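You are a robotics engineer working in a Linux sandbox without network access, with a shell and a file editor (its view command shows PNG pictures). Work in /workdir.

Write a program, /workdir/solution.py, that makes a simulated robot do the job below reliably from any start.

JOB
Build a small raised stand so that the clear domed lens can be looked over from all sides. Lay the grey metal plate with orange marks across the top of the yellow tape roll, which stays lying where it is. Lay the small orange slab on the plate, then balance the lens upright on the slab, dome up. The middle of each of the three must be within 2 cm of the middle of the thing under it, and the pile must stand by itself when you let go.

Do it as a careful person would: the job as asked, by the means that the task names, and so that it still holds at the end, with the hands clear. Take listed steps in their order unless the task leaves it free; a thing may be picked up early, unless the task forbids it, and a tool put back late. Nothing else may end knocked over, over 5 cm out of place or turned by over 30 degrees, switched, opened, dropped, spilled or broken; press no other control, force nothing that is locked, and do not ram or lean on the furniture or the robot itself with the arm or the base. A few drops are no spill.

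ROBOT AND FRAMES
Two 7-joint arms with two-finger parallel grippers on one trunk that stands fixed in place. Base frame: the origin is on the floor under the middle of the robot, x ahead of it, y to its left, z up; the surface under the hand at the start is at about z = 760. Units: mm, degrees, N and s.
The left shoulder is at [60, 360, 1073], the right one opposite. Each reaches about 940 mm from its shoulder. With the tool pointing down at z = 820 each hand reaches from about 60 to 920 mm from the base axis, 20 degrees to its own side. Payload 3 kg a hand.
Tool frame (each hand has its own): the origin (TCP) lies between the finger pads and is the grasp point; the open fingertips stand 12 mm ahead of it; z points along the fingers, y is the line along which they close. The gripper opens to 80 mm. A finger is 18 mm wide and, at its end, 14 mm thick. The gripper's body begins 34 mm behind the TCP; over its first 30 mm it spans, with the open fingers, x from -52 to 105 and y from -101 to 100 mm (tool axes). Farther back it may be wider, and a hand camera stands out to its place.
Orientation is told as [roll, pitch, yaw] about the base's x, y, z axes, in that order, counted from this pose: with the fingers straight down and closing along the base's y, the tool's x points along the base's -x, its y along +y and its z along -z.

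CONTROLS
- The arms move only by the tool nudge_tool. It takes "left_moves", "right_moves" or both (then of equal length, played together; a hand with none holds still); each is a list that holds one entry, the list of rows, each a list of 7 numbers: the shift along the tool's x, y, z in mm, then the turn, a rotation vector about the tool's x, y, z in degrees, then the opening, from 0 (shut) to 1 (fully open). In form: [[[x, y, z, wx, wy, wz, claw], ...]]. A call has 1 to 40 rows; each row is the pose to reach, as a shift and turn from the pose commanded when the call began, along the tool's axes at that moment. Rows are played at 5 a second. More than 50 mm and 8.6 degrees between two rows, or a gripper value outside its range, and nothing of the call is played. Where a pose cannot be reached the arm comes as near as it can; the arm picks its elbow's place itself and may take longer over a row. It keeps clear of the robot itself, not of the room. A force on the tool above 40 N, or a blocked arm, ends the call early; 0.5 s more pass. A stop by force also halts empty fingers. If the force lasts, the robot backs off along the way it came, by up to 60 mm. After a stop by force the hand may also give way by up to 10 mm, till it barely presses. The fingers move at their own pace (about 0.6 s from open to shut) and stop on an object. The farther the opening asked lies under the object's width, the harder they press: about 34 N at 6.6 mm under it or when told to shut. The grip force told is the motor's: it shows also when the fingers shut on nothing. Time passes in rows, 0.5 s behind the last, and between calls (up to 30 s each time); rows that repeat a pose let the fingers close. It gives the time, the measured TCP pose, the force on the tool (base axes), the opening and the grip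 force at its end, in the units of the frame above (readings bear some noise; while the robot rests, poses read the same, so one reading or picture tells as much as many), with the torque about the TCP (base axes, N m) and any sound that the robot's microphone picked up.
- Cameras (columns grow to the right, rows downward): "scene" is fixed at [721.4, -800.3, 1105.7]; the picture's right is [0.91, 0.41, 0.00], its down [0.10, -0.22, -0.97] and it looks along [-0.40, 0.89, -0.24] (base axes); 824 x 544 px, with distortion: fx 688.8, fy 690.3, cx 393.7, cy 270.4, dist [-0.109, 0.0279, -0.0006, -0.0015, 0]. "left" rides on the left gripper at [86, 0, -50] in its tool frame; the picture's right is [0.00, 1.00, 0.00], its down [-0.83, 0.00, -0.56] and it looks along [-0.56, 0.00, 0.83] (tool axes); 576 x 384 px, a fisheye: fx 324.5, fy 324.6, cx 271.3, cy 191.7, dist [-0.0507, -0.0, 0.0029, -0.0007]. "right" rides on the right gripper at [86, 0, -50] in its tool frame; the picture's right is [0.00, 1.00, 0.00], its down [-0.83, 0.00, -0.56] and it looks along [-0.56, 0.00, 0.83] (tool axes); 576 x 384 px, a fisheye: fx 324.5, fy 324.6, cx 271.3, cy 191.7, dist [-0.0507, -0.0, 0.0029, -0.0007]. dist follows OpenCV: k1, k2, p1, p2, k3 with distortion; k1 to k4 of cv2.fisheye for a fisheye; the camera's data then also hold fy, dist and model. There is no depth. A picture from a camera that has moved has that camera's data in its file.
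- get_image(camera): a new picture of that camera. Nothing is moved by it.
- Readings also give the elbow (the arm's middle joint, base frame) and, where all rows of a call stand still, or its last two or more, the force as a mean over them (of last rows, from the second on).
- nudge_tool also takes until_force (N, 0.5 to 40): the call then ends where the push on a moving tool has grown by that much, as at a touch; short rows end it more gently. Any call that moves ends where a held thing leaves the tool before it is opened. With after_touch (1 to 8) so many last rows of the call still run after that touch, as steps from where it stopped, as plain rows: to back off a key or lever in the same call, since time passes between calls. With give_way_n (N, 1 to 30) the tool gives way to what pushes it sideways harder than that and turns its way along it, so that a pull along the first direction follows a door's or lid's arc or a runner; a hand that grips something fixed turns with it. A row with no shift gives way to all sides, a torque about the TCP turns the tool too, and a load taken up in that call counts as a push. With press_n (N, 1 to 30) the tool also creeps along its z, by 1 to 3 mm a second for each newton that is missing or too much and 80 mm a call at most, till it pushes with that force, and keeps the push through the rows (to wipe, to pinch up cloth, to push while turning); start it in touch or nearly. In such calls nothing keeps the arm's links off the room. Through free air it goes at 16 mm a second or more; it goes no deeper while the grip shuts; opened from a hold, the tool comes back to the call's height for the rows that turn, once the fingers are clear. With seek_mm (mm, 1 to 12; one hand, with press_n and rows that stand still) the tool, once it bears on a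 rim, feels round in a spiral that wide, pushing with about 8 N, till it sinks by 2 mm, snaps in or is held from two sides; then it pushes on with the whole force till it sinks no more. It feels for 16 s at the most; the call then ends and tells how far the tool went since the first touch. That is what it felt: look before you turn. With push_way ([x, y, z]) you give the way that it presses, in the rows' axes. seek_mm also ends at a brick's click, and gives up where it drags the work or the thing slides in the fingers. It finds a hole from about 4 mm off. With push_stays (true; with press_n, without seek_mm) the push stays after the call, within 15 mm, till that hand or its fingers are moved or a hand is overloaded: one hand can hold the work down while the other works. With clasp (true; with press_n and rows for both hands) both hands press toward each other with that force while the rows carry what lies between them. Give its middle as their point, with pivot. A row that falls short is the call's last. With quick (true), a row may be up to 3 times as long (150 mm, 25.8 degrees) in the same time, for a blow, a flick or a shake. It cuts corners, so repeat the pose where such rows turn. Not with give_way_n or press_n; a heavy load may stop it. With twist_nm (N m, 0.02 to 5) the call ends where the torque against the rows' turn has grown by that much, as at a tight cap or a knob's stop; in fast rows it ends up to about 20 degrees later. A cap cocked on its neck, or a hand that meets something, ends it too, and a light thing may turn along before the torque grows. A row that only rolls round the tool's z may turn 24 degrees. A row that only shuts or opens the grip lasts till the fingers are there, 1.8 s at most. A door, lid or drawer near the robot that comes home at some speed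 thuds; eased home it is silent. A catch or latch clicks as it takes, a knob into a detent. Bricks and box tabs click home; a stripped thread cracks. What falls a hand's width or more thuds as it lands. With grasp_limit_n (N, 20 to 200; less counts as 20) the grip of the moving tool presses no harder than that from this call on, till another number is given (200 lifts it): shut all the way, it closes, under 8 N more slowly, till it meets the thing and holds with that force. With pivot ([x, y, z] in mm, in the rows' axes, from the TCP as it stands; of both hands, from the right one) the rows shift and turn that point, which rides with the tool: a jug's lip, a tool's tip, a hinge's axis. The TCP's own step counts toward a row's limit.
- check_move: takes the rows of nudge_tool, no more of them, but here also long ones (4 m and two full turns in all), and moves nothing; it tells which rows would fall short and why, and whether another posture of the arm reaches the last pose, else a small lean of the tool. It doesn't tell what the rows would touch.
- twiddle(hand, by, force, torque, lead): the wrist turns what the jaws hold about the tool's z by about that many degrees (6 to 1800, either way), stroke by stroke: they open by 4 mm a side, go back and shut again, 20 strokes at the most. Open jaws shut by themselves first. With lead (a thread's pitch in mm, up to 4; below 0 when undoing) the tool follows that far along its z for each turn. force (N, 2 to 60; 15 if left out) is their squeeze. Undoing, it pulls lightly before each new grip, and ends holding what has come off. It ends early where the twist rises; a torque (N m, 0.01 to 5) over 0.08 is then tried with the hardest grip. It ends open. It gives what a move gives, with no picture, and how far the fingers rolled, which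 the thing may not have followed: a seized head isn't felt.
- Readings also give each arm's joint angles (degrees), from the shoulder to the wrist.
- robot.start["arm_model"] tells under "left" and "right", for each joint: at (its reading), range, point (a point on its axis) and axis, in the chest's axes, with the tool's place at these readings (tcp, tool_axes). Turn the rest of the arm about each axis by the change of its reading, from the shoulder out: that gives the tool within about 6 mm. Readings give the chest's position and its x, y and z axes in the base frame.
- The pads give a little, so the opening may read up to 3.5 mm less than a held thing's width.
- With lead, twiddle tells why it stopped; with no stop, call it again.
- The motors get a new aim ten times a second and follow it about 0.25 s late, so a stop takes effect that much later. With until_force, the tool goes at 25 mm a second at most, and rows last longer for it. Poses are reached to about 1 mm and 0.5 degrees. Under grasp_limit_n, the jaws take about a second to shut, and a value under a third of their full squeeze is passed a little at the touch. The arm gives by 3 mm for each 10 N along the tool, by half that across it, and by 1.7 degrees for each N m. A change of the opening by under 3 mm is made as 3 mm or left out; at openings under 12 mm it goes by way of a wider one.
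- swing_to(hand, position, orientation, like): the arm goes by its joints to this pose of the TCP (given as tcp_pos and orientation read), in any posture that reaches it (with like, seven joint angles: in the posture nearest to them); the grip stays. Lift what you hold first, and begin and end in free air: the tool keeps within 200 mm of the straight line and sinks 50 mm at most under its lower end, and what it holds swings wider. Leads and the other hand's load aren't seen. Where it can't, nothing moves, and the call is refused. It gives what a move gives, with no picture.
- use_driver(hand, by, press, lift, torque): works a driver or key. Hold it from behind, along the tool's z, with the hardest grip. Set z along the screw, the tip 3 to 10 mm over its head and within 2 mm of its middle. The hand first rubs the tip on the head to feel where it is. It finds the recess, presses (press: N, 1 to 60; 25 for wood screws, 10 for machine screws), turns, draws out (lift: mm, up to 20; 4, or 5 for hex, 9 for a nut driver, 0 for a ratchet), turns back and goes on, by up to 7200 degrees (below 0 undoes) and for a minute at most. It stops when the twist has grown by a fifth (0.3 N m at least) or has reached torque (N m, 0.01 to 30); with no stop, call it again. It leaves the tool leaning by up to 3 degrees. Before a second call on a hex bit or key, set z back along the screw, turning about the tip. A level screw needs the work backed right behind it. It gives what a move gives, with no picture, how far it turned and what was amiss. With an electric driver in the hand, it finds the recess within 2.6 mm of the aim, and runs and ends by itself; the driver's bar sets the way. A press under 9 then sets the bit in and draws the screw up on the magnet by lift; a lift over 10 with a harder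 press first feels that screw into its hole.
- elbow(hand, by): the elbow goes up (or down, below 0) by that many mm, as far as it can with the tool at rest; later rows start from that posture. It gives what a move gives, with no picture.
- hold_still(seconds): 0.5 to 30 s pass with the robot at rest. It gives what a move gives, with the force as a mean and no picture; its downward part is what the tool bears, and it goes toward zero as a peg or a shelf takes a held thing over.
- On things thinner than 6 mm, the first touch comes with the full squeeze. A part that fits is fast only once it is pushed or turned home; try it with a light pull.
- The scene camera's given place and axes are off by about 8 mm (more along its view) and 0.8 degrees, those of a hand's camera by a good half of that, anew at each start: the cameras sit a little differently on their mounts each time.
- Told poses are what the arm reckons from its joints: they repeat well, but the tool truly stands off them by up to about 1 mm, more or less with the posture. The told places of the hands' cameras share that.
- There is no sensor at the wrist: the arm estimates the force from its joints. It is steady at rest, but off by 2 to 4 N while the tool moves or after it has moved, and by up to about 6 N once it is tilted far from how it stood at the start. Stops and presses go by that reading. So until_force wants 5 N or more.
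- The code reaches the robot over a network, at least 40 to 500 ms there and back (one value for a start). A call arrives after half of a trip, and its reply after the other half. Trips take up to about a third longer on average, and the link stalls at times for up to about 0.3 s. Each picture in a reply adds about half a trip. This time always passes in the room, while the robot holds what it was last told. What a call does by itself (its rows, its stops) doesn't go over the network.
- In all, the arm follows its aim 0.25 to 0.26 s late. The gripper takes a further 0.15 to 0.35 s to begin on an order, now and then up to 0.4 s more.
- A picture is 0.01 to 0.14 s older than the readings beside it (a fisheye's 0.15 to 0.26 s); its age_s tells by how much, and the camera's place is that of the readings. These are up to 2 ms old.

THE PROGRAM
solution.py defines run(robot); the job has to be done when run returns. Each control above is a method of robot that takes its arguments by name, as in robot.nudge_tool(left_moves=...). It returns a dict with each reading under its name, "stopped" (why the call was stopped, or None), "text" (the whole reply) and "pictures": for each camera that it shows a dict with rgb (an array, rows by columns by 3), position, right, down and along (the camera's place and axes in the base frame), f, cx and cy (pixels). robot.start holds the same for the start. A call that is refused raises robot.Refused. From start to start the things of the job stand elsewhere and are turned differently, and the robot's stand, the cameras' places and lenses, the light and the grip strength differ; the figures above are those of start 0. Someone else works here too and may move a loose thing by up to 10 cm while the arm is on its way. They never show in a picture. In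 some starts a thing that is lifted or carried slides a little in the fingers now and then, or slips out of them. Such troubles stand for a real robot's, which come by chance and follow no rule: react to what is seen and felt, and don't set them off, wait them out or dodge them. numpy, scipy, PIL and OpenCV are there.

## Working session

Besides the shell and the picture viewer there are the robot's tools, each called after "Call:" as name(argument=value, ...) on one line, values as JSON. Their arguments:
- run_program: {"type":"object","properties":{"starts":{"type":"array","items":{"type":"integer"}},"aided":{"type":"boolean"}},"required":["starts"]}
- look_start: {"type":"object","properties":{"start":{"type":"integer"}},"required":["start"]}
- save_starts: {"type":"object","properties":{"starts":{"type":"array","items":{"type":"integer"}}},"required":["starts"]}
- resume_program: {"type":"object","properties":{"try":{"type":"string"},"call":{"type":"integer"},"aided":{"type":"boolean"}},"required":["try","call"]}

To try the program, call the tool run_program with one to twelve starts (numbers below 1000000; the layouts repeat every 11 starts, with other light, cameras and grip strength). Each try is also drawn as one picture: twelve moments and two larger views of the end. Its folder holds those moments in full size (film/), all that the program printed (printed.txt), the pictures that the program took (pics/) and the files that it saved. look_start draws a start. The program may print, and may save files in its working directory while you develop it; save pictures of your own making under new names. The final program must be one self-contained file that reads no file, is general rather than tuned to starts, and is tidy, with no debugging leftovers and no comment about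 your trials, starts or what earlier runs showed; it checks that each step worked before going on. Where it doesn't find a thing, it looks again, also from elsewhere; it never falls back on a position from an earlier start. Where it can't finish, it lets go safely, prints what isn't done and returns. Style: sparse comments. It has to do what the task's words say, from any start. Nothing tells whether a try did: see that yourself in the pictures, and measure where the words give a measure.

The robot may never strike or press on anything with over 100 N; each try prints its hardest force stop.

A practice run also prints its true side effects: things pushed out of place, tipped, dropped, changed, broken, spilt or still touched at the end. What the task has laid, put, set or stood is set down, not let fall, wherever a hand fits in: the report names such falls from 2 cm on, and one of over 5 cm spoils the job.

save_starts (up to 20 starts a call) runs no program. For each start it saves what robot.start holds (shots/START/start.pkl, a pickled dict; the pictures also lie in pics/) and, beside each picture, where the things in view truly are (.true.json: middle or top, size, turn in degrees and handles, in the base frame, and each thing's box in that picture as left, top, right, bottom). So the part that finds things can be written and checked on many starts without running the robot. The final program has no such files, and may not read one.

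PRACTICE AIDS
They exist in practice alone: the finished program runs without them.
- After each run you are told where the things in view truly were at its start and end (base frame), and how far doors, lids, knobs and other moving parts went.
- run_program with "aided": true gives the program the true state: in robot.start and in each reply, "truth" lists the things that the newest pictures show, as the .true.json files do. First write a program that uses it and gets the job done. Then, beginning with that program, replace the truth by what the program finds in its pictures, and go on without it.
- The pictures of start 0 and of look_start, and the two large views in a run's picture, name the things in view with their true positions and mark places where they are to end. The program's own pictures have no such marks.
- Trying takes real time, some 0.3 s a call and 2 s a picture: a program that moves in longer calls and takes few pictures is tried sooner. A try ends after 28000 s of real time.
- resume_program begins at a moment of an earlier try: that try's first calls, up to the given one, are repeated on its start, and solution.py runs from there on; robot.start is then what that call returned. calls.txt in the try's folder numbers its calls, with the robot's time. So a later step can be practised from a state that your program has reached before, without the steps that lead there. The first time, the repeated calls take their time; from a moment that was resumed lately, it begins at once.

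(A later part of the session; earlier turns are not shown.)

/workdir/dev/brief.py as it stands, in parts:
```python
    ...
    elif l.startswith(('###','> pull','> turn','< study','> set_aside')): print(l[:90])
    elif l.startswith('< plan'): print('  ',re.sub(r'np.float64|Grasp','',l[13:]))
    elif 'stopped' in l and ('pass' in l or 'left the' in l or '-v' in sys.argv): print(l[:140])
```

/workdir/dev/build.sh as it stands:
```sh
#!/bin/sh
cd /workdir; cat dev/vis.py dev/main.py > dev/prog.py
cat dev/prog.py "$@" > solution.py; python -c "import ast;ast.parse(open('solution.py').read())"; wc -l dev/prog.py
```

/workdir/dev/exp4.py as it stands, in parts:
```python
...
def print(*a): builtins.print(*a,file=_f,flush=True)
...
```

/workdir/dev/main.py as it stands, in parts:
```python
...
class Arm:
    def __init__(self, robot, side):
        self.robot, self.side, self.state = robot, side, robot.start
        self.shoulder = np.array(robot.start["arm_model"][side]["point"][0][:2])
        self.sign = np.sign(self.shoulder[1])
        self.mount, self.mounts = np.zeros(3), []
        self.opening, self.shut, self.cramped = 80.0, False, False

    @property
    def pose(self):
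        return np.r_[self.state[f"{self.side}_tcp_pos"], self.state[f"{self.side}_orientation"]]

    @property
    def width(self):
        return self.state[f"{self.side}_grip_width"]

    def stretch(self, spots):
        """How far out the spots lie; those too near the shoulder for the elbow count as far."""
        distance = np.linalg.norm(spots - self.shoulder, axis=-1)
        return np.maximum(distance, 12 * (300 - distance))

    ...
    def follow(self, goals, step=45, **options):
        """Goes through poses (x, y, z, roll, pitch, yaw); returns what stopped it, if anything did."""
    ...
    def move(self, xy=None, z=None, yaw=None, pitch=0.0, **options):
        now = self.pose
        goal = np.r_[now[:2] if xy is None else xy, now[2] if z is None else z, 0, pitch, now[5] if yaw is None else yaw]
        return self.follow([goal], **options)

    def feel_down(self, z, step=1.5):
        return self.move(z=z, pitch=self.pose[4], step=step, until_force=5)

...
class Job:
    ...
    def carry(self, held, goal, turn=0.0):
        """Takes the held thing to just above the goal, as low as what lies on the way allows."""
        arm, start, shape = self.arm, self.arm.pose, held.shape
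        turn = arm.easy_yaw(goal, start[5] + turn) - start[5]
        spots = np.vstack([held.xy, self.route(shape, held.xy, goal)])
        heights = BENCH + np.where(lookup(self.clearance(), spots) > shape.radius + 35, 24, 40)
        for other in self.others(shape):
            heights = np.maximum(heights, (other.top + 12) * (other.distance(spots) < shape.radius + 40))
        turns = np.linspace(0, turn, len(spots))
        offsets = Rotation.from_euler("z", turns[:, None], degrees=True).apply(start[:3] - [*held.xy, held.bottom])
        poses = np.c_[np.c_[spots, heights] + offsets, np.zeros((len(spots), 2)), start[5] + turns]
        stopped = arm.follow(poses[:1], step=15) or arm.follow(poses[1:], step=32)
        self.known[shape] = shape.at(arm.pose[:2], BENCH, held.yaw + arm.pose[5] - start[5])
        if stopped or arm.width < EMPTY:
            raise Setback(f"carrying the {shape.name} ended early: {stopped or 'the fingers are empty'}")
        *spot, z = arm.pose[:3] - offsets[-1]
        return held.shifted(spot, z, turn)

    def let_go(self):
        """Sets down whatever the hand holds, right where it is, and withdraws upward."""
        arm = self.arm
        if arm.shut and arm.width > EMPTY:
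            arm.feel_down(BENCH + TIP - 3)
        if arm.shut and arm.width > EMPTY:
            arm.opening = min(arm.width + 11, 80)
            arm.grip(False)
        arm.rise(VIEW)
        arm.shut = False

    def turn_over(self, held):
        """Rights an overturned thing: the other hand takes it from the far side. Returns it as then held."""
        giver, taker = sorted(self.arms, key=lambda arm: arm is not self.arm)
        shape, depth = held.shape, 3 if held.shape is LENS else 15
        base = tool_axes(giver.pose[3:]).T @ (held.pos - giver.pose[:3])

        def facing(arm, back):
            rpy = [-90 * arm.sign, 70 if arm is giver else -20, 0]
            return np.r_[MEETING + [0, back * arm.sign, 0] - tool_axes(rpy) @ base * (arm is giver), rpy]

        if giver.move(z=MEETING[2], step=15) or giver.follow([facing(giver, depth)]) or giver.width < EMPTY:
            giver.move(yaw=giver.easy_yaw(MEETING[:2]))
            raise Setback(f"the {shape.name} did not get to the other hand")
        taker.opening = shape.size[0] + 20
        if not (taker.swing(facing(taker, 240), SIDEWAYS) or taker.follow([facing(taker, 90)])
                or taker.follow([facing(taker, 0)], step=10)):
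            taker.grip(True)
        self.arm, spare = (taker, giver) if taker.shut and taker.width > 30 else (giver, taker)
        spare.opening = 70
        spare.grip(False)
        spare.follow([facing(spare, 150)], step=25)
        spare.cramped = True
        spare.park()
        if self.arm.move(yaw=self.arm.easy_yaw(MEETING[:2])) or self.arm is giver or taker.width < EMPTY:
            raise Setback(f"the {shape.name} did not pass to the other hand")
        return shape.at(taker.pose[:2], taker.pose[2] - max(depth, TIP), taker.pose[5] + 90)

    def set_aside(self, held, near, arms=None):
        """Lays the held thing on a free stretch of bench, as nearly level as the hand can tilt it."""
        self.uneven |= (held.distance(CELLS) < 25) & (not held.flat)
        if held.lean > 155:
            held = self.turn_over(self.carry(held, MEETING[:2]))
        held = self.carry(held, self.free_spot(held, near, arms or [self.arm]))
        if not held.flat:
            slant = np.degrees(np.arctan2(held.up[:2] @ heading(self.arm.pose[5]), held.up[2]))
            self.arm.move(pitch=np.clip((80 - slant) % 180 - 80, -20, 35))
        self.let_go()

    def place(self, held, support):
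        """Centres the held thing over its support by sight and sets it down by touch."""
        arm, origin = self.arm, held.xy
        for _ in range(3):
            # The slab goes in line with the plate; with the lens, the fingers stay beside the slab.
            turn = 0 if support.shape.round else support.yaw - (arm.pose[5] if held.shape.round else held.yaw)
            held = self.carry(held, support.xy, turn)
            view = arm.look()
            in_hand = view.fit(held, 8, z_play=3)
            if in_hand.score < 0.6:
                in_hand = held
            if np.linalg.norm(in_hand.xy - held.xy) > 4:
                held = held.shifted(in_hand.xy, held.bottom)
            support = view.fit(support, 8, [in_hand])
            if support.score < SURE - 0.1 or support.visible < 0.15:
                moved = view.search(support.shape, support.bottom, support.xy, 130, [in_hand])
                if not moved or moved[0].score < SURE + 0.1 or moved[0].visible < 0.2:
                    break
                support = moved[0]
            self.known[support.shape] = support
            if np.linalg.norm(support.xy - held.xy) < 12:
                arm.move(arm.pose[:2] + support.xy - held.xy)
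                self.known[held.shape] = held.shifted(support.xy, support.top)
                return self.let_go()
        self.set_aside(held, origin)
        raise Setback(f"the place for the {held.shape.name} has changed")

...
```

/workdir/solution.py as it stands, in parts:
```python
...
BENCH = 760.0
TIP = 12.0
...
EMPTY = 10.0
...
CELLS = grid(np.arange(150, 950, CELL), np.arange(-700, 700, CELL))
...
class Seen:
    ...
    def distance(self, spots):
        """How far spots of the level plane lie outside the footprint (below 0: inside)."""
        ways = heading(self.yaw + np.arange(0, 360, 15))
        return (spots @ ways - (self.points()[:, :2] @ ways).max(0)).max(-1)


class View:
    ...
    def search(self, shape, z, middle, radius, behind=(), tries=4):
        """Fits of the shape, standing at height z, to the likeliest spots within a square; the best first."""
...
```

Call:
run_program(starts=[52,53,50], aided=true)

```text
start 52: the program ran to its end; ended at 216 s after 123 calls; force stops 0; side effects: none; picture: runs/024_start52/film.png
truly, at the start (base frame, mm): solder fixture middle [307.0, 86.0, 766.0], turned 180.0 degrees; tape roll middle [445.0, 13.0, 767.0], turned -76.0 degrees; cured test slab middle [424.0, 128.0, 768.0], turned 40.0 degrees; spot lens middle [305.0, -6.0, 770.0], turned 177.0 degrees; wiping cloth middle [594.0, -91.0, 763.0], its own corners [[591.0, 24.0, 761.0], [486.0, -136.0, 761.0], [604.0, -205.0, 761.0], [697.0, -57.0, 761.0]], 95% lying open; wiping cloth middle [486.0, 439.0, 761.0], its own corners [[461.0, 570.0, 761.0], [363.0, 399.0, 761.0], [508.0, 313.0, 761.0], [606.0, 484.0, 761.0]], 100% lying open; neon strip middle [502.0, 403.0, 769.0], turned -112.0 degrees; neon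 strip middle [524.0, 399.0, 769.0], turned -111.0 degrees; neon strip middle [465.0, 431.0, 769.0], turned -115.0 degrees; neon strip middle [487.0, 426.0, 769.0], turned -113.0 degrees; neon strip middle [491.0, 450.0, 784.0], turned -97.0 degrees; neon strip middle [462.0, 453.0, 784.0], turned -99.0 degrees; neon strip middle [521.0, 447.0, 784.0], turned -94.0 degrees; neon offcut middle [661.0, 377.0, 763.0]; neon strip middle [450.0, 454.0, 769.0], turned -116.0 degrees; neon strip middle [427.0, 459.0, 769.0], turned -117.0 degrees
truly, at the end (base frame, mm): solder fixture middle [443.0, 13.0, 780.0], turned -180.0 degrees; tape roll middle [445.0, 13.0, 767.0], turned -76.0 degrees; cured test slab middle [444.0, 13.0, 794.0], turned 180.0 degrees; spot lens middle [444.0, 13.0, 812.0], turned -135.0 degrees; neon strip middle [462.0, 453.0, 784.0], turned -99.0 degrees; neon strip middle [427.0, 459.0, 769.0], turned -117.0 degrees; neon strip middle [491.0, 450.0, 784.0], turned -97.0 degrees; neon strip middle [450.0, 454.0, 769.0], turned -116.0 degrees; neon strip middle [465.0, 431.0, 769.0], turned -115.0 degrees; neon strip middle [521.0, 447.0, 784.0], turned -94.0 degrees; wiping cloth middle [486.0, 439.0, 761.0], its own corners [[461.0, 570.0, 761.0], [363.0, 399.0, 761.0], [508.0, 313.0, 761.0], [606.0, 484.0, 761.0]], 100% lying open; neon strip middle [487.0, 426.0, 769.0], turned -113.0 degrees; neon strip middle [502.0, 403.0, 769.0], turned -112.0 degrees; neon strip middle [524.0, 399.0, 769.0], turned -111.0 degrees
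The plate lies on the tape roll, 2 mm from its middle.
The slab lies on the plate, 1 mm from its middle.
The lens lies on the slab, 0 mm from its middle.

start 53: the program ran to its end; ended at 243 s after 134 calls; force stops 0; side effects: none; picture: runs/024_start53/film.png
truly, at the start (base frame, mm): solder fixture middle [510.0, -425.0, 766.0], turned -180.0 degrees; tape roll middle [565.0, -284.0, 768.0], turned -103.0 degrees; cured test slab middle [311.0, -179.0, 768.0], turned -131.0 degrees; spot lens middle [473.0, -31.0, 770.0], turned 141.0 degrees; wiping cloth middle [644.0, -191.0, 763.0], its own corners [[641.0, -75.0, 761.0], [536.0, -236.0, 761.0], [654.0, -305.0, 761.0], [747.0, -157.0, 761.0]], 95% lying open
truly, at the end (base frame, mm): solder fixture middle [563.0, -286.0, 781.0], turned 179.0 degrees; tape roll middle [565.0, -286.0, 768.0], turned -103.0 degrees; cured test slab middle [562.0, -289.0, 795.0], turned 180.0 degrees; spot lens middle [561.0, -290.0, 813.0], turned 120.0 degrees; neon strip middle [512.0, 354.0, 784.0], turned -99.0 degrees; neon strip middle [477.0, 359.0, 769.0], turned -117.0 degrees; neon strip middle [541.0, 350.0, 784.0], turned -97.0 degrees; neon strip middle [500.0, 354.0, 769.0], turned -116.0 degrees; neon strip middle [514.0, 331.0, 769.0], turned -115.0 degrees; neon strip middle [571.0, 347.0, 784.0], turned -94.0 degrees; neon strip middle [537.0, 326.0, 769.0], turned -113.0 degrees; wiping cloth middle [536.0, 339.0, 761.0], its own corners [[510.0, 470.0, 761.0], [412.0, 299.0, 761.0], [558.0, 214.0, 761.0], [656.0, 384.0, 761.0]], 100% lying open; neon strip middle [552.0, 303.0, 769.0], turned -112.0 degrees; neon strip middle [574.0, 299.0, 769.0], turned -111.0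 degrees
truly, parts that move: plunger can dish slides from 0 (shut) to 14 (open) mm: -0 at the start, -0 to -0 on the way, -0 at the end
Looking again: the slab is no longer under the hand.
The plate lies on the tape roll, 2 mm from its middle.
The slab lies on the plate, 3 mm from its middle.
The lens lies on the slab, 1 mm from its middle.

start 50: the program ran to its end; ended at 308 s after 175 calls; force stops 0; side effects: none; picture: runs/024_start50/film.png
truly, at the start (base frame, mm): solder fixture middle [299.0, -114.0, 766.0], turned -180.0 degrees; tape roll middle [412.0, -196.0, 767.0], turned 57.0 degrees; cured test slab middle [390.0, -106.0, 768.0], turned -180.0 degrees; spot lens middle [288.0, 64.0, 770.0], turned 80.0 degrees; wiping cloth middle [594.0, -191.0, 763.0], its own corners [[591.0, -75.0, 761.0], [486.0, -236.0, 761.0], [604.0, -305.0, 761.0], [697.0, -157.0, 761.0]], 95% lying open; wiping cloth middle [486.0, 339.0, 761.0], its own corners [[460.0, 470.0, 761.0], [362.0, 299.0, 761.0], [508.0, 214.0, 761.0], [606.0, 384.0, 761.0]], 100% lying open; plunger can dish middle [936.0, -476.0, 942.0], slid to -0.0 (shut 0.0, open 14.0); neon strip middle [502.0, 303.0, 769.0], turned -112.0 degrees; neon offcut middle [661.0, 278.0, 763.0]; neon strip middle [524.0, 299.0, 769.0], turned -111.0 degrees
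truly, at the end (base frame, mm): solder fixture middle [410.0, -196.0, 780.0], turned -180.0 degrees; tape roll middle [412.0, -196.0, 767.0], turned 57.0 degrees; cured test slab middle [409.0, -197.0, 794.0], turned 0.0 degrees; spot lens middle [407.0, -196.0, 812.0], turned 40.0 degrees; neon strip middle [462.0, 355.0, 784.0], turned -98.0 degrees; neon strip middle [427.0, 359.0, 769.0], turned -117.0 degrees; neon strip middle [491.0, 350.0, 784.0], turned -97.0 degrees; neon strip middle [450.0, 354.0, 769.0], turned -116.0 degrees; neon strip middle [520.0, 348.0, 784.0], turned -95.0 degrees; neon strip middle [465.0, 332.0, 769.0], turned -115.0 degrees; neon strip middle [487.0, 326.0, 769.0], turned -114.0 degrees; neon strip middle [502.0, 304.0, 769.0], turned -112.0 degrees; wiping cloth middle [486.0, 339.0, 761.0], its own corners [[460.0, 470.0, 761.0], [363.0, 299.0, 761.0], [508.0, 214.0, 761.0], [606.0, 384.0, 761.0]], 100% lying open; neon strip middle [524.0, 299.0, 769.0], turned -111.0 degrees
truly, parts that move: plunger can dish slides from 0 (shut) to 14 (open) mm: -0 at the start, -0 to -0 on the way, -0 at the end
Looking again: the slab did not pass to the other hand.
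The plate lies on the tape roll, 4 mm from its middle.
The slab lies on the plate, 1 mm from its middle.
The lens lies on the slab, 2 mm from its middle.
```

```bash
cd /workdir && for s in 52 53 50; do grep "###" runs/024_start$s/log.txt; echo; done; n=$(grep -n "^> turn_over" runs/024_start50/log.txt | head -1 | cut -d: -f1); sed -n "$n,\$p" runs/024_start50/log.txt | grep -v "^> observe\|^> plan\|^> let_go\|^< observe" | sed -E 's/fixture [^;]*; //; s/roll [^;]*; //; s/; lens.*//; s/np.float64//g; s/\.0,/,/g; s/\.0\]/]/g' | cut -c1-140 | grep "stopped\|pic\|turn_over\|w0.0" | head -30
```

```text
### face_down False 0.197
### joints right [5.0, 11.0, 36.2, 124.6, -8.7, 46.7, 23.9]
### face_down True 0.008
### joints left [5.7, 11.0, 35.7, 124.5, -9.2, 46.9, 4.7]
### face_down False 0.175

### face_down False 0.134
### joints left [6.0, 10.7, 35.2, 124.9, -8.8, 46.4, 4.5]
### face_down True 0.006
### joints left [5.5, 11.1, 35.7, 124.4, -9.3, 47.1, 4.5]
### face_down False 0.117

### face_down False 0.178
### joints left [5.5, 11.0, 35.9, 124.7, -9.3, 46.5, 5.0]
### face_down True 0.013
### face_down True 0.009
### joints right [5.9, 11.0, 35.3, 124.5, -8.8, 46.7, 24.2]
### face_down False 0.197

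> turn_over [<slab [479.9, 0.6, 799.6] y0 l180d90 s0.00 v0.00>]
< turn_over <slab [479.9, -0.8, 944.4] y48 l0d0 s0.00 v0.00>
    t89.2 l [470.1, 9.8, 794.2, 0.1, 0.1, -42.3] w46.5 F[1.2, -0.2, -0.5] stopped in row 5 (left hand): the force on the tool changed 
    pic 11 slab [470, 11, 768] y-135 t180
    pic 12 slab [470, 11, 768] y-135 t180
> pick [view, <slab [469, 10.8, 760] y46 l0d0 s0.99 v1.00>]
    pic 13 slab [470, 11, 768] y-135 t180
< pick <slab [468.2, 10.2, 760] y45 l0d0 s0.98 v1.00>
> turn_over [<slab [480.6, 0.5, 800.1] y0 l180d-45 s0.00 v0.00>]
    t136.8 r [480.5, -0.2, 960, 68.3, -15.1, 5.2] w0.0 F[2.7, 0.9, -0.7] 
    t136.8 r [480.5, -0.2, 960, 68.3, -15.1, 5.2] w0.0 F[2.7, 0.9, -0.7] stopped in row 5 (right hand): the held thing left the tool;
    pic 14 slab [414, 206, 780] y-73 t156
    pic 15 slab [414, 206, 780] y-73 t156
    pic 16 slab [414, 206, 780] y-73 t156
    pic 17 slab [414, 206, 780] y-73 t156
    pic 18 slab [414, 206, 780] y-73 t156
    pic 19 slab [414, 206, 780] y-73 t156
> pick [view, <slab [415.5, 206.5, 775.9] y112 l33d170 s0.98 v1.00>]
    pic 20 slab [414, 206, 780] y-73 t156
    pic 21 slab [414, 206, 780] y-73 t156
< pick <slab [415.5, 204.3, 772.6] y112 l26d168 s0.94 v1.00>
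    t185.0 l [635.4, 99.2, 782.3, 0.1, 21.6, 21.4] w46.9 F[-0.9, 0, 1.3] stopped in row 20 (left hand): the force on the tool changed
    pic 22 
    pic 23 
> pick [view, <slab [632.3, 98, 760] y112 l0d0 s1.00 v1.00>]
    pic 24 
< pick <slab [632.7, 98.5, 760] y112 l0d0 s0.98 v1.00>
> turn_over [<slab [479.8, -0.5, 816] y0 l180d22 s0.00 v0.00>]
< turn_over <slab [480.8, 0.3, 945] y113 l0d0 s0.00 v0.00>
    t248.0 r [685.4, -29, 772.4, 0.1, -0.1, 22.6] w46.5 F[-1.7, -1.5, 0.5] stopped in row 20 (right hand): the force on the tool change
```

```bash
cd /workdir && python - <<'E'
import glob,re,collections
C=collections.Counter(); odd=[]
for f in sorted(glob.glob('runs/0[012]*/log.txt')):
    L=open(f).read().split('\n'); ctx=''
    for i,l in enumerate(L):
        if l.startswith('> place'): ctx='place '+l.split('<')[1].split(' [')[0]; sup=float(re.findall(r'\[[-\d.]+, [-\d.]+, ([\d.]+)\]',l)[1])
        elif l.startswith('> set_aside'): ctx='aside '+l.split('<')[1].split(' [')[0]
        elif l.startswith('> pick'): ctx='pick '+l.split('<')[1].split(' [')[0]
        elif l.startswith('> pull'): ctx='pull'
        m=re.match(r'    t[\d.]+ \w \[[-\d.]+, [-\d.]+, ([\d.]+).*stopped in row (\d+).*force on the tool ch',l)
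        if m: C[ctx,2*round(float(m.group(1))/2)]+=1
for c in sorted({k[0] for k in C}): print(c,{z:n for (cc,z),n in sorted(C.items()) if cc==c})
E
```

```text
aside lens {772: 8, 774: 1, 784: 15, 786: 3}
aside plate {774: 5, 776: 6, 782: 1}
aside slab {772: 1, 774: 2, 776: 9, 780: 2, 782: 4, 784: 1, 790: 1, 794: 1}
pick lens {772: 42, 774: 1, 814: 1}
pick plate {784: 1, 786: 32}
place lens {812: 1, 814: 26, 816: 1, 822: 1}
place plate {784: 1, 788: 14, 790: 18, 796: 1, 798: 1}
place slab {800: 20, 802: 10, 804: 2}
pull {784: 2, 786: 1, 790: 5, 792: 1, 794: 1, 802: 2, 804: 14, 806: 2, 808: 5, 810: 2}
```

```bash
cd /workdir/dev && python - <<'E'
m=open('main.py').read()
def rep(s,a,b):
    assert s.count(a)==1,(s.count(a),a); return s.replace(a,b)
m=rep(m,'''    def let_go(self):
        """Sets down whatever the hand holds, right where it is, and withdraws upward."""
        arm = self.arm
        if arm.shut and arm.width > EMPTY:
            arm.feel_down(BENCH + TIP - 3)
        if arm.shut and arm.width > EMPTY:
''','''    def let_go(self, gap=np.inf):
        """Sets down whatever the hand holds, right where it is, and withdraws upward."""
        arm = self.arm
        # The force is only estimated, so a touch that comes before the gap is closed is felt for once more.
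        for too_high in (0, arm.pose[2] - gap + 5):
            if arm.holding and arm.pose[2] > max(too_high, BENCH + TIP + 3):
                arm.feel_down(BENCH + TIP - 3)
        if arm.holding:
''')
m=rep(m,'''    def stretch(self, spots):''','''    @property
    def holding(self):
        return self.shut and self.width > EMPTY

    def stretch(self, spots):''')
m=rep(m,'''        if stopped or arm.width < EMPTY:''','''        if stopped or not arm.holding:''')
m=rep(m,'''or giver.width < EMPTY:''','''or not giver.holding:''')
m=rep(m,'''or taker.width < EMPTY:''','''or not taker.holding:''')
m=rep(m,'''-20, 35))
        self.let_go()
''','''-20, 35))
        self.let_go(held.bottom - BENCH)
''')
m=rep(m,'''                return self.let_go()
''','''                return self.let_go(held.bottom - support.top)
''')
open('main.py','w').write(m)
E
cd /workdir; dev/build.sh; awk 'length>120{print FILENAME": "FNR": "length}' solution.py; python -m pyflakes solution.py 2>&1 | head; sed -n '/^class Job/,$p' solution.py | sed -n '/def identify/,/def plan_grasp/p'; sed -n '/def let_go/,$p' solution.py
```

```text
972 dev/prog.py
solution.py: 463: 121
python3.13: No module named pyflakes
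    def identify(self, view, shape, middle, above):
        """The thing's pose near a spot: as last seen, on what it belongs on, on the bench, or else leaning."""
        under = self.known.get(PILE[PILE.index(shape) - 1]) if shape is not ROLL else None
        expected = [view.fit(self.known[shape], 10, above)] if shape in self.known else []
        if under and under.flat and np.linalg.norm(under.xy - middle) < 150:
            spots = under.xy + 12 * grid([-1, 0, 1], [-1, 0, 1]).reshape(-1, 2)
            raised = [view.fit(shape.at(spot, under.top, under.yaw), 10, above) for spot in spots]
            raised += view.search(shape, under.top, under.xy, 50, above)
            expected += [seen for seen in raised if under.distance(seen.xy) < 2]
        fits = [seen for seen in expected + view.search(shape, BENCH, middle, 130, above)
                if seen.visible > (0.15 if shape is ROLL else 0.25)]
        if not fits:
            return None
        best = max(fits, key=lambda seen: seen.score + 0.1 * any(seen is other for other in expected))
        doubtful = 0.2 < best.score < 0.93 and np.linalg.norm(best.xy - middle) < 120
        if doubtful and under and not stands_on(best, under):
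            leaning = view.fit_leaning(best, self.levels(best), above)
            if leaning.score > max(best.score + 0.05, 0.82):
                best = leaning
        failures = sum(miss.shape is shape and np.linalg.norm(miss.xy - best.xy) < 5 for miss in self.misses)
        return best if best.score > SURE and failures < 4 else None

    def observe(self, arm, spot, wanted, turn):
        """Looks closely at a spot; returns the picture and the things in it, found from the top down."""
        self.use(arm).rise(VIEW)
        arm.opening = 80
        arm.move(spot, VIEW, arm.easy_yaw(spot) + turn)
        view, sight = arm.look(), {}
        self.chart(view)
        for shape in reversed(PILE):
            before = self.known.get(shape)
            if before and shape is not wanted and np.linalg.norm(before.xy - spot) > 220:
                continue
            seen = self.identify(view, shape, spot, list(sight.values()))
            if before and not seen and any(stands_on(other, before) for other in sight.values()):
                seen = before
            if seen:
                sight[shape] = seen
                if before is None or np.linalg.norm(seen.xy - spot) < 60 or np.linalg.norm(seen.xy - before.xy) > 12:
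                    self.known[shape] = seen
        return view, sight

    def locate(self, shape, *goal):
        """Brings a hand over the thing, if possible one that also reaches the goal."""
        tried = []
        for spot in self.likely_spots(shape):
            if any(np.linalg.norm(spot - other) < 20 for other in tried):
                continue
            tried.append(spot)
            turn = 0
            for _ in range(4):
                arm = self.arm_for(spot, *goal)
                if arm.stretch(np.array([spot, *goal])).max() > REACH:
                    arm = self.arm_for(spot)
                view, sight = self.observe(arm, spot, shape, turn)
                if shape in sight and np.linalg.norm(sight[shape].xy - spot) < 25:
                    return view, sight
                if shape in sight:
                    spot = sight[shape].xy
                elif turn == 0 and len(tried) == 1:
                    turn = -SIDE_LOOK
                else:
                    break
        raise LookupError(f"the {shape.name} was not found")

    def inspect(self):
        """Notes the things that stand properly on one another, from the roll up."""
        sight = self.locate(ROLL)[1]
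        self.pile = [sight[ROLL]]
        self.disturbed = False
        for shape in PILE[1:]:
            if shape not in sight or not stands_on(sight[shape], self.pile[-1]):
                break
            self.pile.append(sight[shape])

    def study(self, view, seen):
        """Settles how a thing leans with a second picture from another side."""
        yaw = self.arm.pose[5]
        self.arm.move(yaw=yaw + SIDE_LOOK * np.sign(self.arm.easy_yaw(seen.xy) - SIDE_LOOK / 2 - yaw))
        second = self.arm.look()
        level = view.fit(seen.shape.at(seen.xy, BENCH, seen.yaw), 10, also=[second])
        leaning = view.fit_leaning(seen, self.levels(seen), also=[second])
        self.known[seen.shape] = leaning if leaning.score > level.score + 0.05 else level
        return self.known[seen.shape]

    def plan_grasp(self, view, seen):
    def let_go(self, gap=np.inf):
        """Sets down whatever the hand holds, right where it is, and withdraws upward."""
        arm = self.arm
        # The force is only estimated, so a touch that comes before the gap is closed is felt for once more.
        for too_high in (0, arm.pose[2] - gap + 5):
            if arm.holding and arm.pose[2] > max(too_high, BENCH + TIP + 3):
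                arm.feel_down(BENCH + TIP - 3)
        if arm.holding:
            arm.opening = min(arm.width + 11, 80)
            arm.grip(False)
        arm.rise(VIEW)
        arm.shut = False

    def turn_over(self, held):
        """Rights an overturned thing: the other hand takes it from the far side. Returns it as then held."""
        giver, taker = sorted(self.arms, key=lambda arm: arm is not self.arm)
        shape, depth = held.shape, 3 if held.shape is LENS else 15
        base = tool_axes(giver.pose[3:]).T @ (held.pos - giver.pose[:3])

        def facing(arm, back):
            rpy = [-90 * arm.sign, 70 if arm is giver else -20, 0]
            return np.r_[MEETING + [0, back * arm.sign, 0] - tool_axes(rpy) @ base * (arm is giver), rpy]

        if giver.move(z=MEETING[2], step=15) or giver.follow([facing(giver, depth)]) or not giver.holding:
            giver.move(yaw=giver.easy_yaw(MEETING[:2]))
            raise Setback(f"the {shape.name} did not get to the other hand")
        taker.opening = shape.size[0] + 20
        if not (taker.swing(facing(taker, 240), SIDEWAYS) or taker.follow([facing(taker, 90)])
                or taker.follow([facing(taker, 0)], step=10)):
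            taker.grip(True)
        self.arm, spare = (taker, giver) if taker.shut and taker.width > 30 else (giver, taker)
        spare.opening = 70
        spare.grip(False)
        spare.follow([facing(spare, 150)], step=25)
        spare.cramped = True
        spare.park()
        if self.arm.move(yaw=self.arm.easy_yaw(MEETING[:2])) or self.arm is giver or not taker.holding:
            raise Setback(f"the {shape.name} did not pass to the other hand")
        return shape.at(taker.pose[:2], taker.pose[2] - max(depth, TIP), taker.pose[5] + 90)

    def set_aside(self, held, near, arms=None):
        """Lays the held thing on a free stretch of bench, as nearly level as the hand can tilt it."""
        self.uneven |= (held.distance(CELLS) < 25) & (not held.flat)
        if held.lean > 155:
            held = self.turn_over(self.carry(held, MEETING[:2]))
        held = self.carry(held, self.free_spot(held, near, arms or [self.arm]))
        if not held.flat:
            slant = np.degrees(np.arctan2(held.up[:2] @ heading(self.arm.pose[5]), held.up[2]))
            self.arm.move(pitch=np.clip((80 - slant) % 180 - 80, -20, 35))
        self.let_go(held.bottom - BENCH)

    def place(self, held, support):
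        """Centres the held thing over its support by sight and sets it down by touch."""
        arm, origin = self.arm, held.xy
        for _ in range(3):
            # The slab goes in line with the plate; with the lens, the fingers stay beside the slab.
            turn = 0 if support.shape.round else support.yaw - (arm.pose[5] if held.shape.round else held.yaw)
            held = self.carry(held, support.xy, turn)
            view = arm.look()
            in_hand = view.fit(held, 8, z_play=3)
            if in_hand.score < 0.6:
                in_hand = held
            if np.linalg.norm(in_hand.xy - held.xy) > 4:
                held = held.shifted(in_hand.xy, held.bottom)
            support = view.fit(support, 8, [in_hand])
            if support.score < SURE - 0.1 or support.visible < 0.15:
                moved = view.search(support.shape, support.bottom, support.xy, 130, [in_hand])
                if not moved or moved[0].score < SURE + 0.1 or moved[0].visible < 0.2:
                    break
                support = moved[0]
            self.known[support.shape] = support
            if np.linalg.norm(support.xy - held.xy) < 12:
                arm.move(arm.pose[:2] + support.xy - held.xy)
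                self.known[held.shape] = held.shifted(support.xy, support.top)
                return self.let_go(held.bottom - support.top)
        self.set_aside(held, origin)
        raise Setback(f"the place for the {held.shape.name} has changed")

    def in_the_way(self, seen, support):
        """A thing due later that lies on this one or where this one belongs, if there is any."""
        for shape in reversed(PILE[PILE.index(seen.shape) + 1:]):
            other = self.known.get(shape)
            if other and (other.top > seen.top + 8 and seen.distance(other.xy) < 10 or
                          other.top > support.top and other.distance(support.xy) < seen.shape.radius):
                return shape

    def face_down(self, view, slab):
        """Whether the lettering that the slab showed before is gone from its top."""
        contrast = view.lettering(slab)
        self.lettering = max(self.lettering, contrast)
        return contrast < min(0.05, self.lettering / 3)

    def stack(self, shape, support):
        view, sight = self.locate(shape, support.xy)
        seen = sight[shape]
        if stands_on(seen, support):
            self.disturbed = True
            return
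        hindrance = self.in_the_way(seen, support)
        if hindrance:
            view, sight = self.locate(hindrance)
            seen = sight[hindrance]
        held = self.pick(view, seen)
        if seen.shape is SLAB and seen.flat and held.flat and self.face_down(view, seen):
            held = SLAB.at(held.xy, held.bottom, held.yaw, (180, 0))
        if hindrance or not held.flat:
            self.set_aside(held, held.xy)
        elif self.arm.stretch(support.xy) > REACH + 15 and self.arm is not self.arm_for(support.xy):
            self.set_aside(held, (held.xy + support.xy) / 2, self.arms)
        else:
            self.place(held, support)

    def build(self):
        self.survey()
        for _ in range(ROUNDS):
            try:
                if self.disturbed:
                    self.inspect()
                if len(self.pile) == len(PILE):
                    return
                self.stack(PILE[len(self.pile)], self.pile[-1])
            except Setback as setback:
                print(f"Looking again: {setback}.")
                self.let_go()
        self.inspect()


def stands_on(upper, lower):
    return upper.flat and abs(upper.bottom - lower.top) < 5 and np.linalg.norm(upper.xy - lower.xy) < 12


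def run(robot):
    job = Job(robot)
    try:
        job.build()
    except (Setback, LookupError) as trouble:
        print(f"Giving up: {trouble}.")
    job.let_go()
    job.arm.park()
    for lower, upper in zip(job.pile, job.pile[1:]):
        offset = np.linalg.norm(upper.xy - lower.xy)
        print(f"The {upper.shape.name} lies on the {lower.shape.name}, {offset:.0f} mm from its middle.")
    for lower, upper in list(zip(PILE, PILE[1:]))[max(len(job.pile) - 1, 0):]:
        print(f"Not done: the {upper.name} is not in place on the {lower.name}.")
```

```bash
cd /workdir/dev && python - <<'E'
m=open('main.py').read()
def rep(s,a,b):
    assert s.count(a)==1,(s.count(a),a); return s.replace(a,b)
m=rep(m,'''        goal = np.r_[now[:2] if xy is None else xy, now[2] if z is None else z, 0, pitch, now[5] if yaw is None else yaw]
        return self.follow([goal], **options)
''','''        position = np.r_[now[:2] if xy is None else xy, now[2] if z is None else z]
        return self.follow([np.r_[position, 0, pitch, now[5] if yaw is None else yaw]], **options)
''')
m=rep(m,'''            self.disturbed = True
            return
        hindrance''','''            self.pile.append(seen)
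            return
        hindrance''')
m=rep(m,'''        self.uneven |= (held.distance(CELLS) < 25) & (not held.flat)
''','''        if not held.flat:
            self.uneven |= held.distance(CELLS) < 25
''')
open('main.py','w').write(m)
E
cd /workdir; dev/build.sh; awk 'length>120{print FNR": "length}' solution.py; python - <<'E'
import ast,re,collections
s=open('/workdir/solution.py').read(); t=ast.parse(s)
names=[n.name for n in ast.walk(t) if isinstance(n,(ast.FunctionDef,ast.ClassDef))]+[x.id for n in t.body if isinstance(n,ast.Assign) for x in n.targets if isinstance(x,ast.Name)]+[a.asname or a.name for n in t.body if isinstance(n,(ast.Import,ast.ImportFrom)) for a in n.names]
print('used once:',[n for n in names if len(re.findall(r'\b%s\b'%n,s))<2])
print([l.strip() for l in s.split('\n') if re.search(r'open\(|pickle|truth|#',l)])
E
md5sum solution.py
```

```text
973 dev/prog.py
used once: []
["# A finger as the hand camera sees it, on the tool plane x = 9: (distance out from the pad's face, z).", "# The slab shows no edge against the plate's marks, nor clear glass against its grey.", '# The width only tells whether a thing is still held once the fingers have come to rest.', '# Only the thin flange gives a hold, so the fingertips go down past it or till they touch.', '# The force is only estimated, so a touch that comes before the gap is closed is felt for once more.', '# The slab goes in line with the plate; with the lens, the fingers stay beside the slab.']
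e96b603479725b44296c93cb9aa4a1b5  solution.py
```

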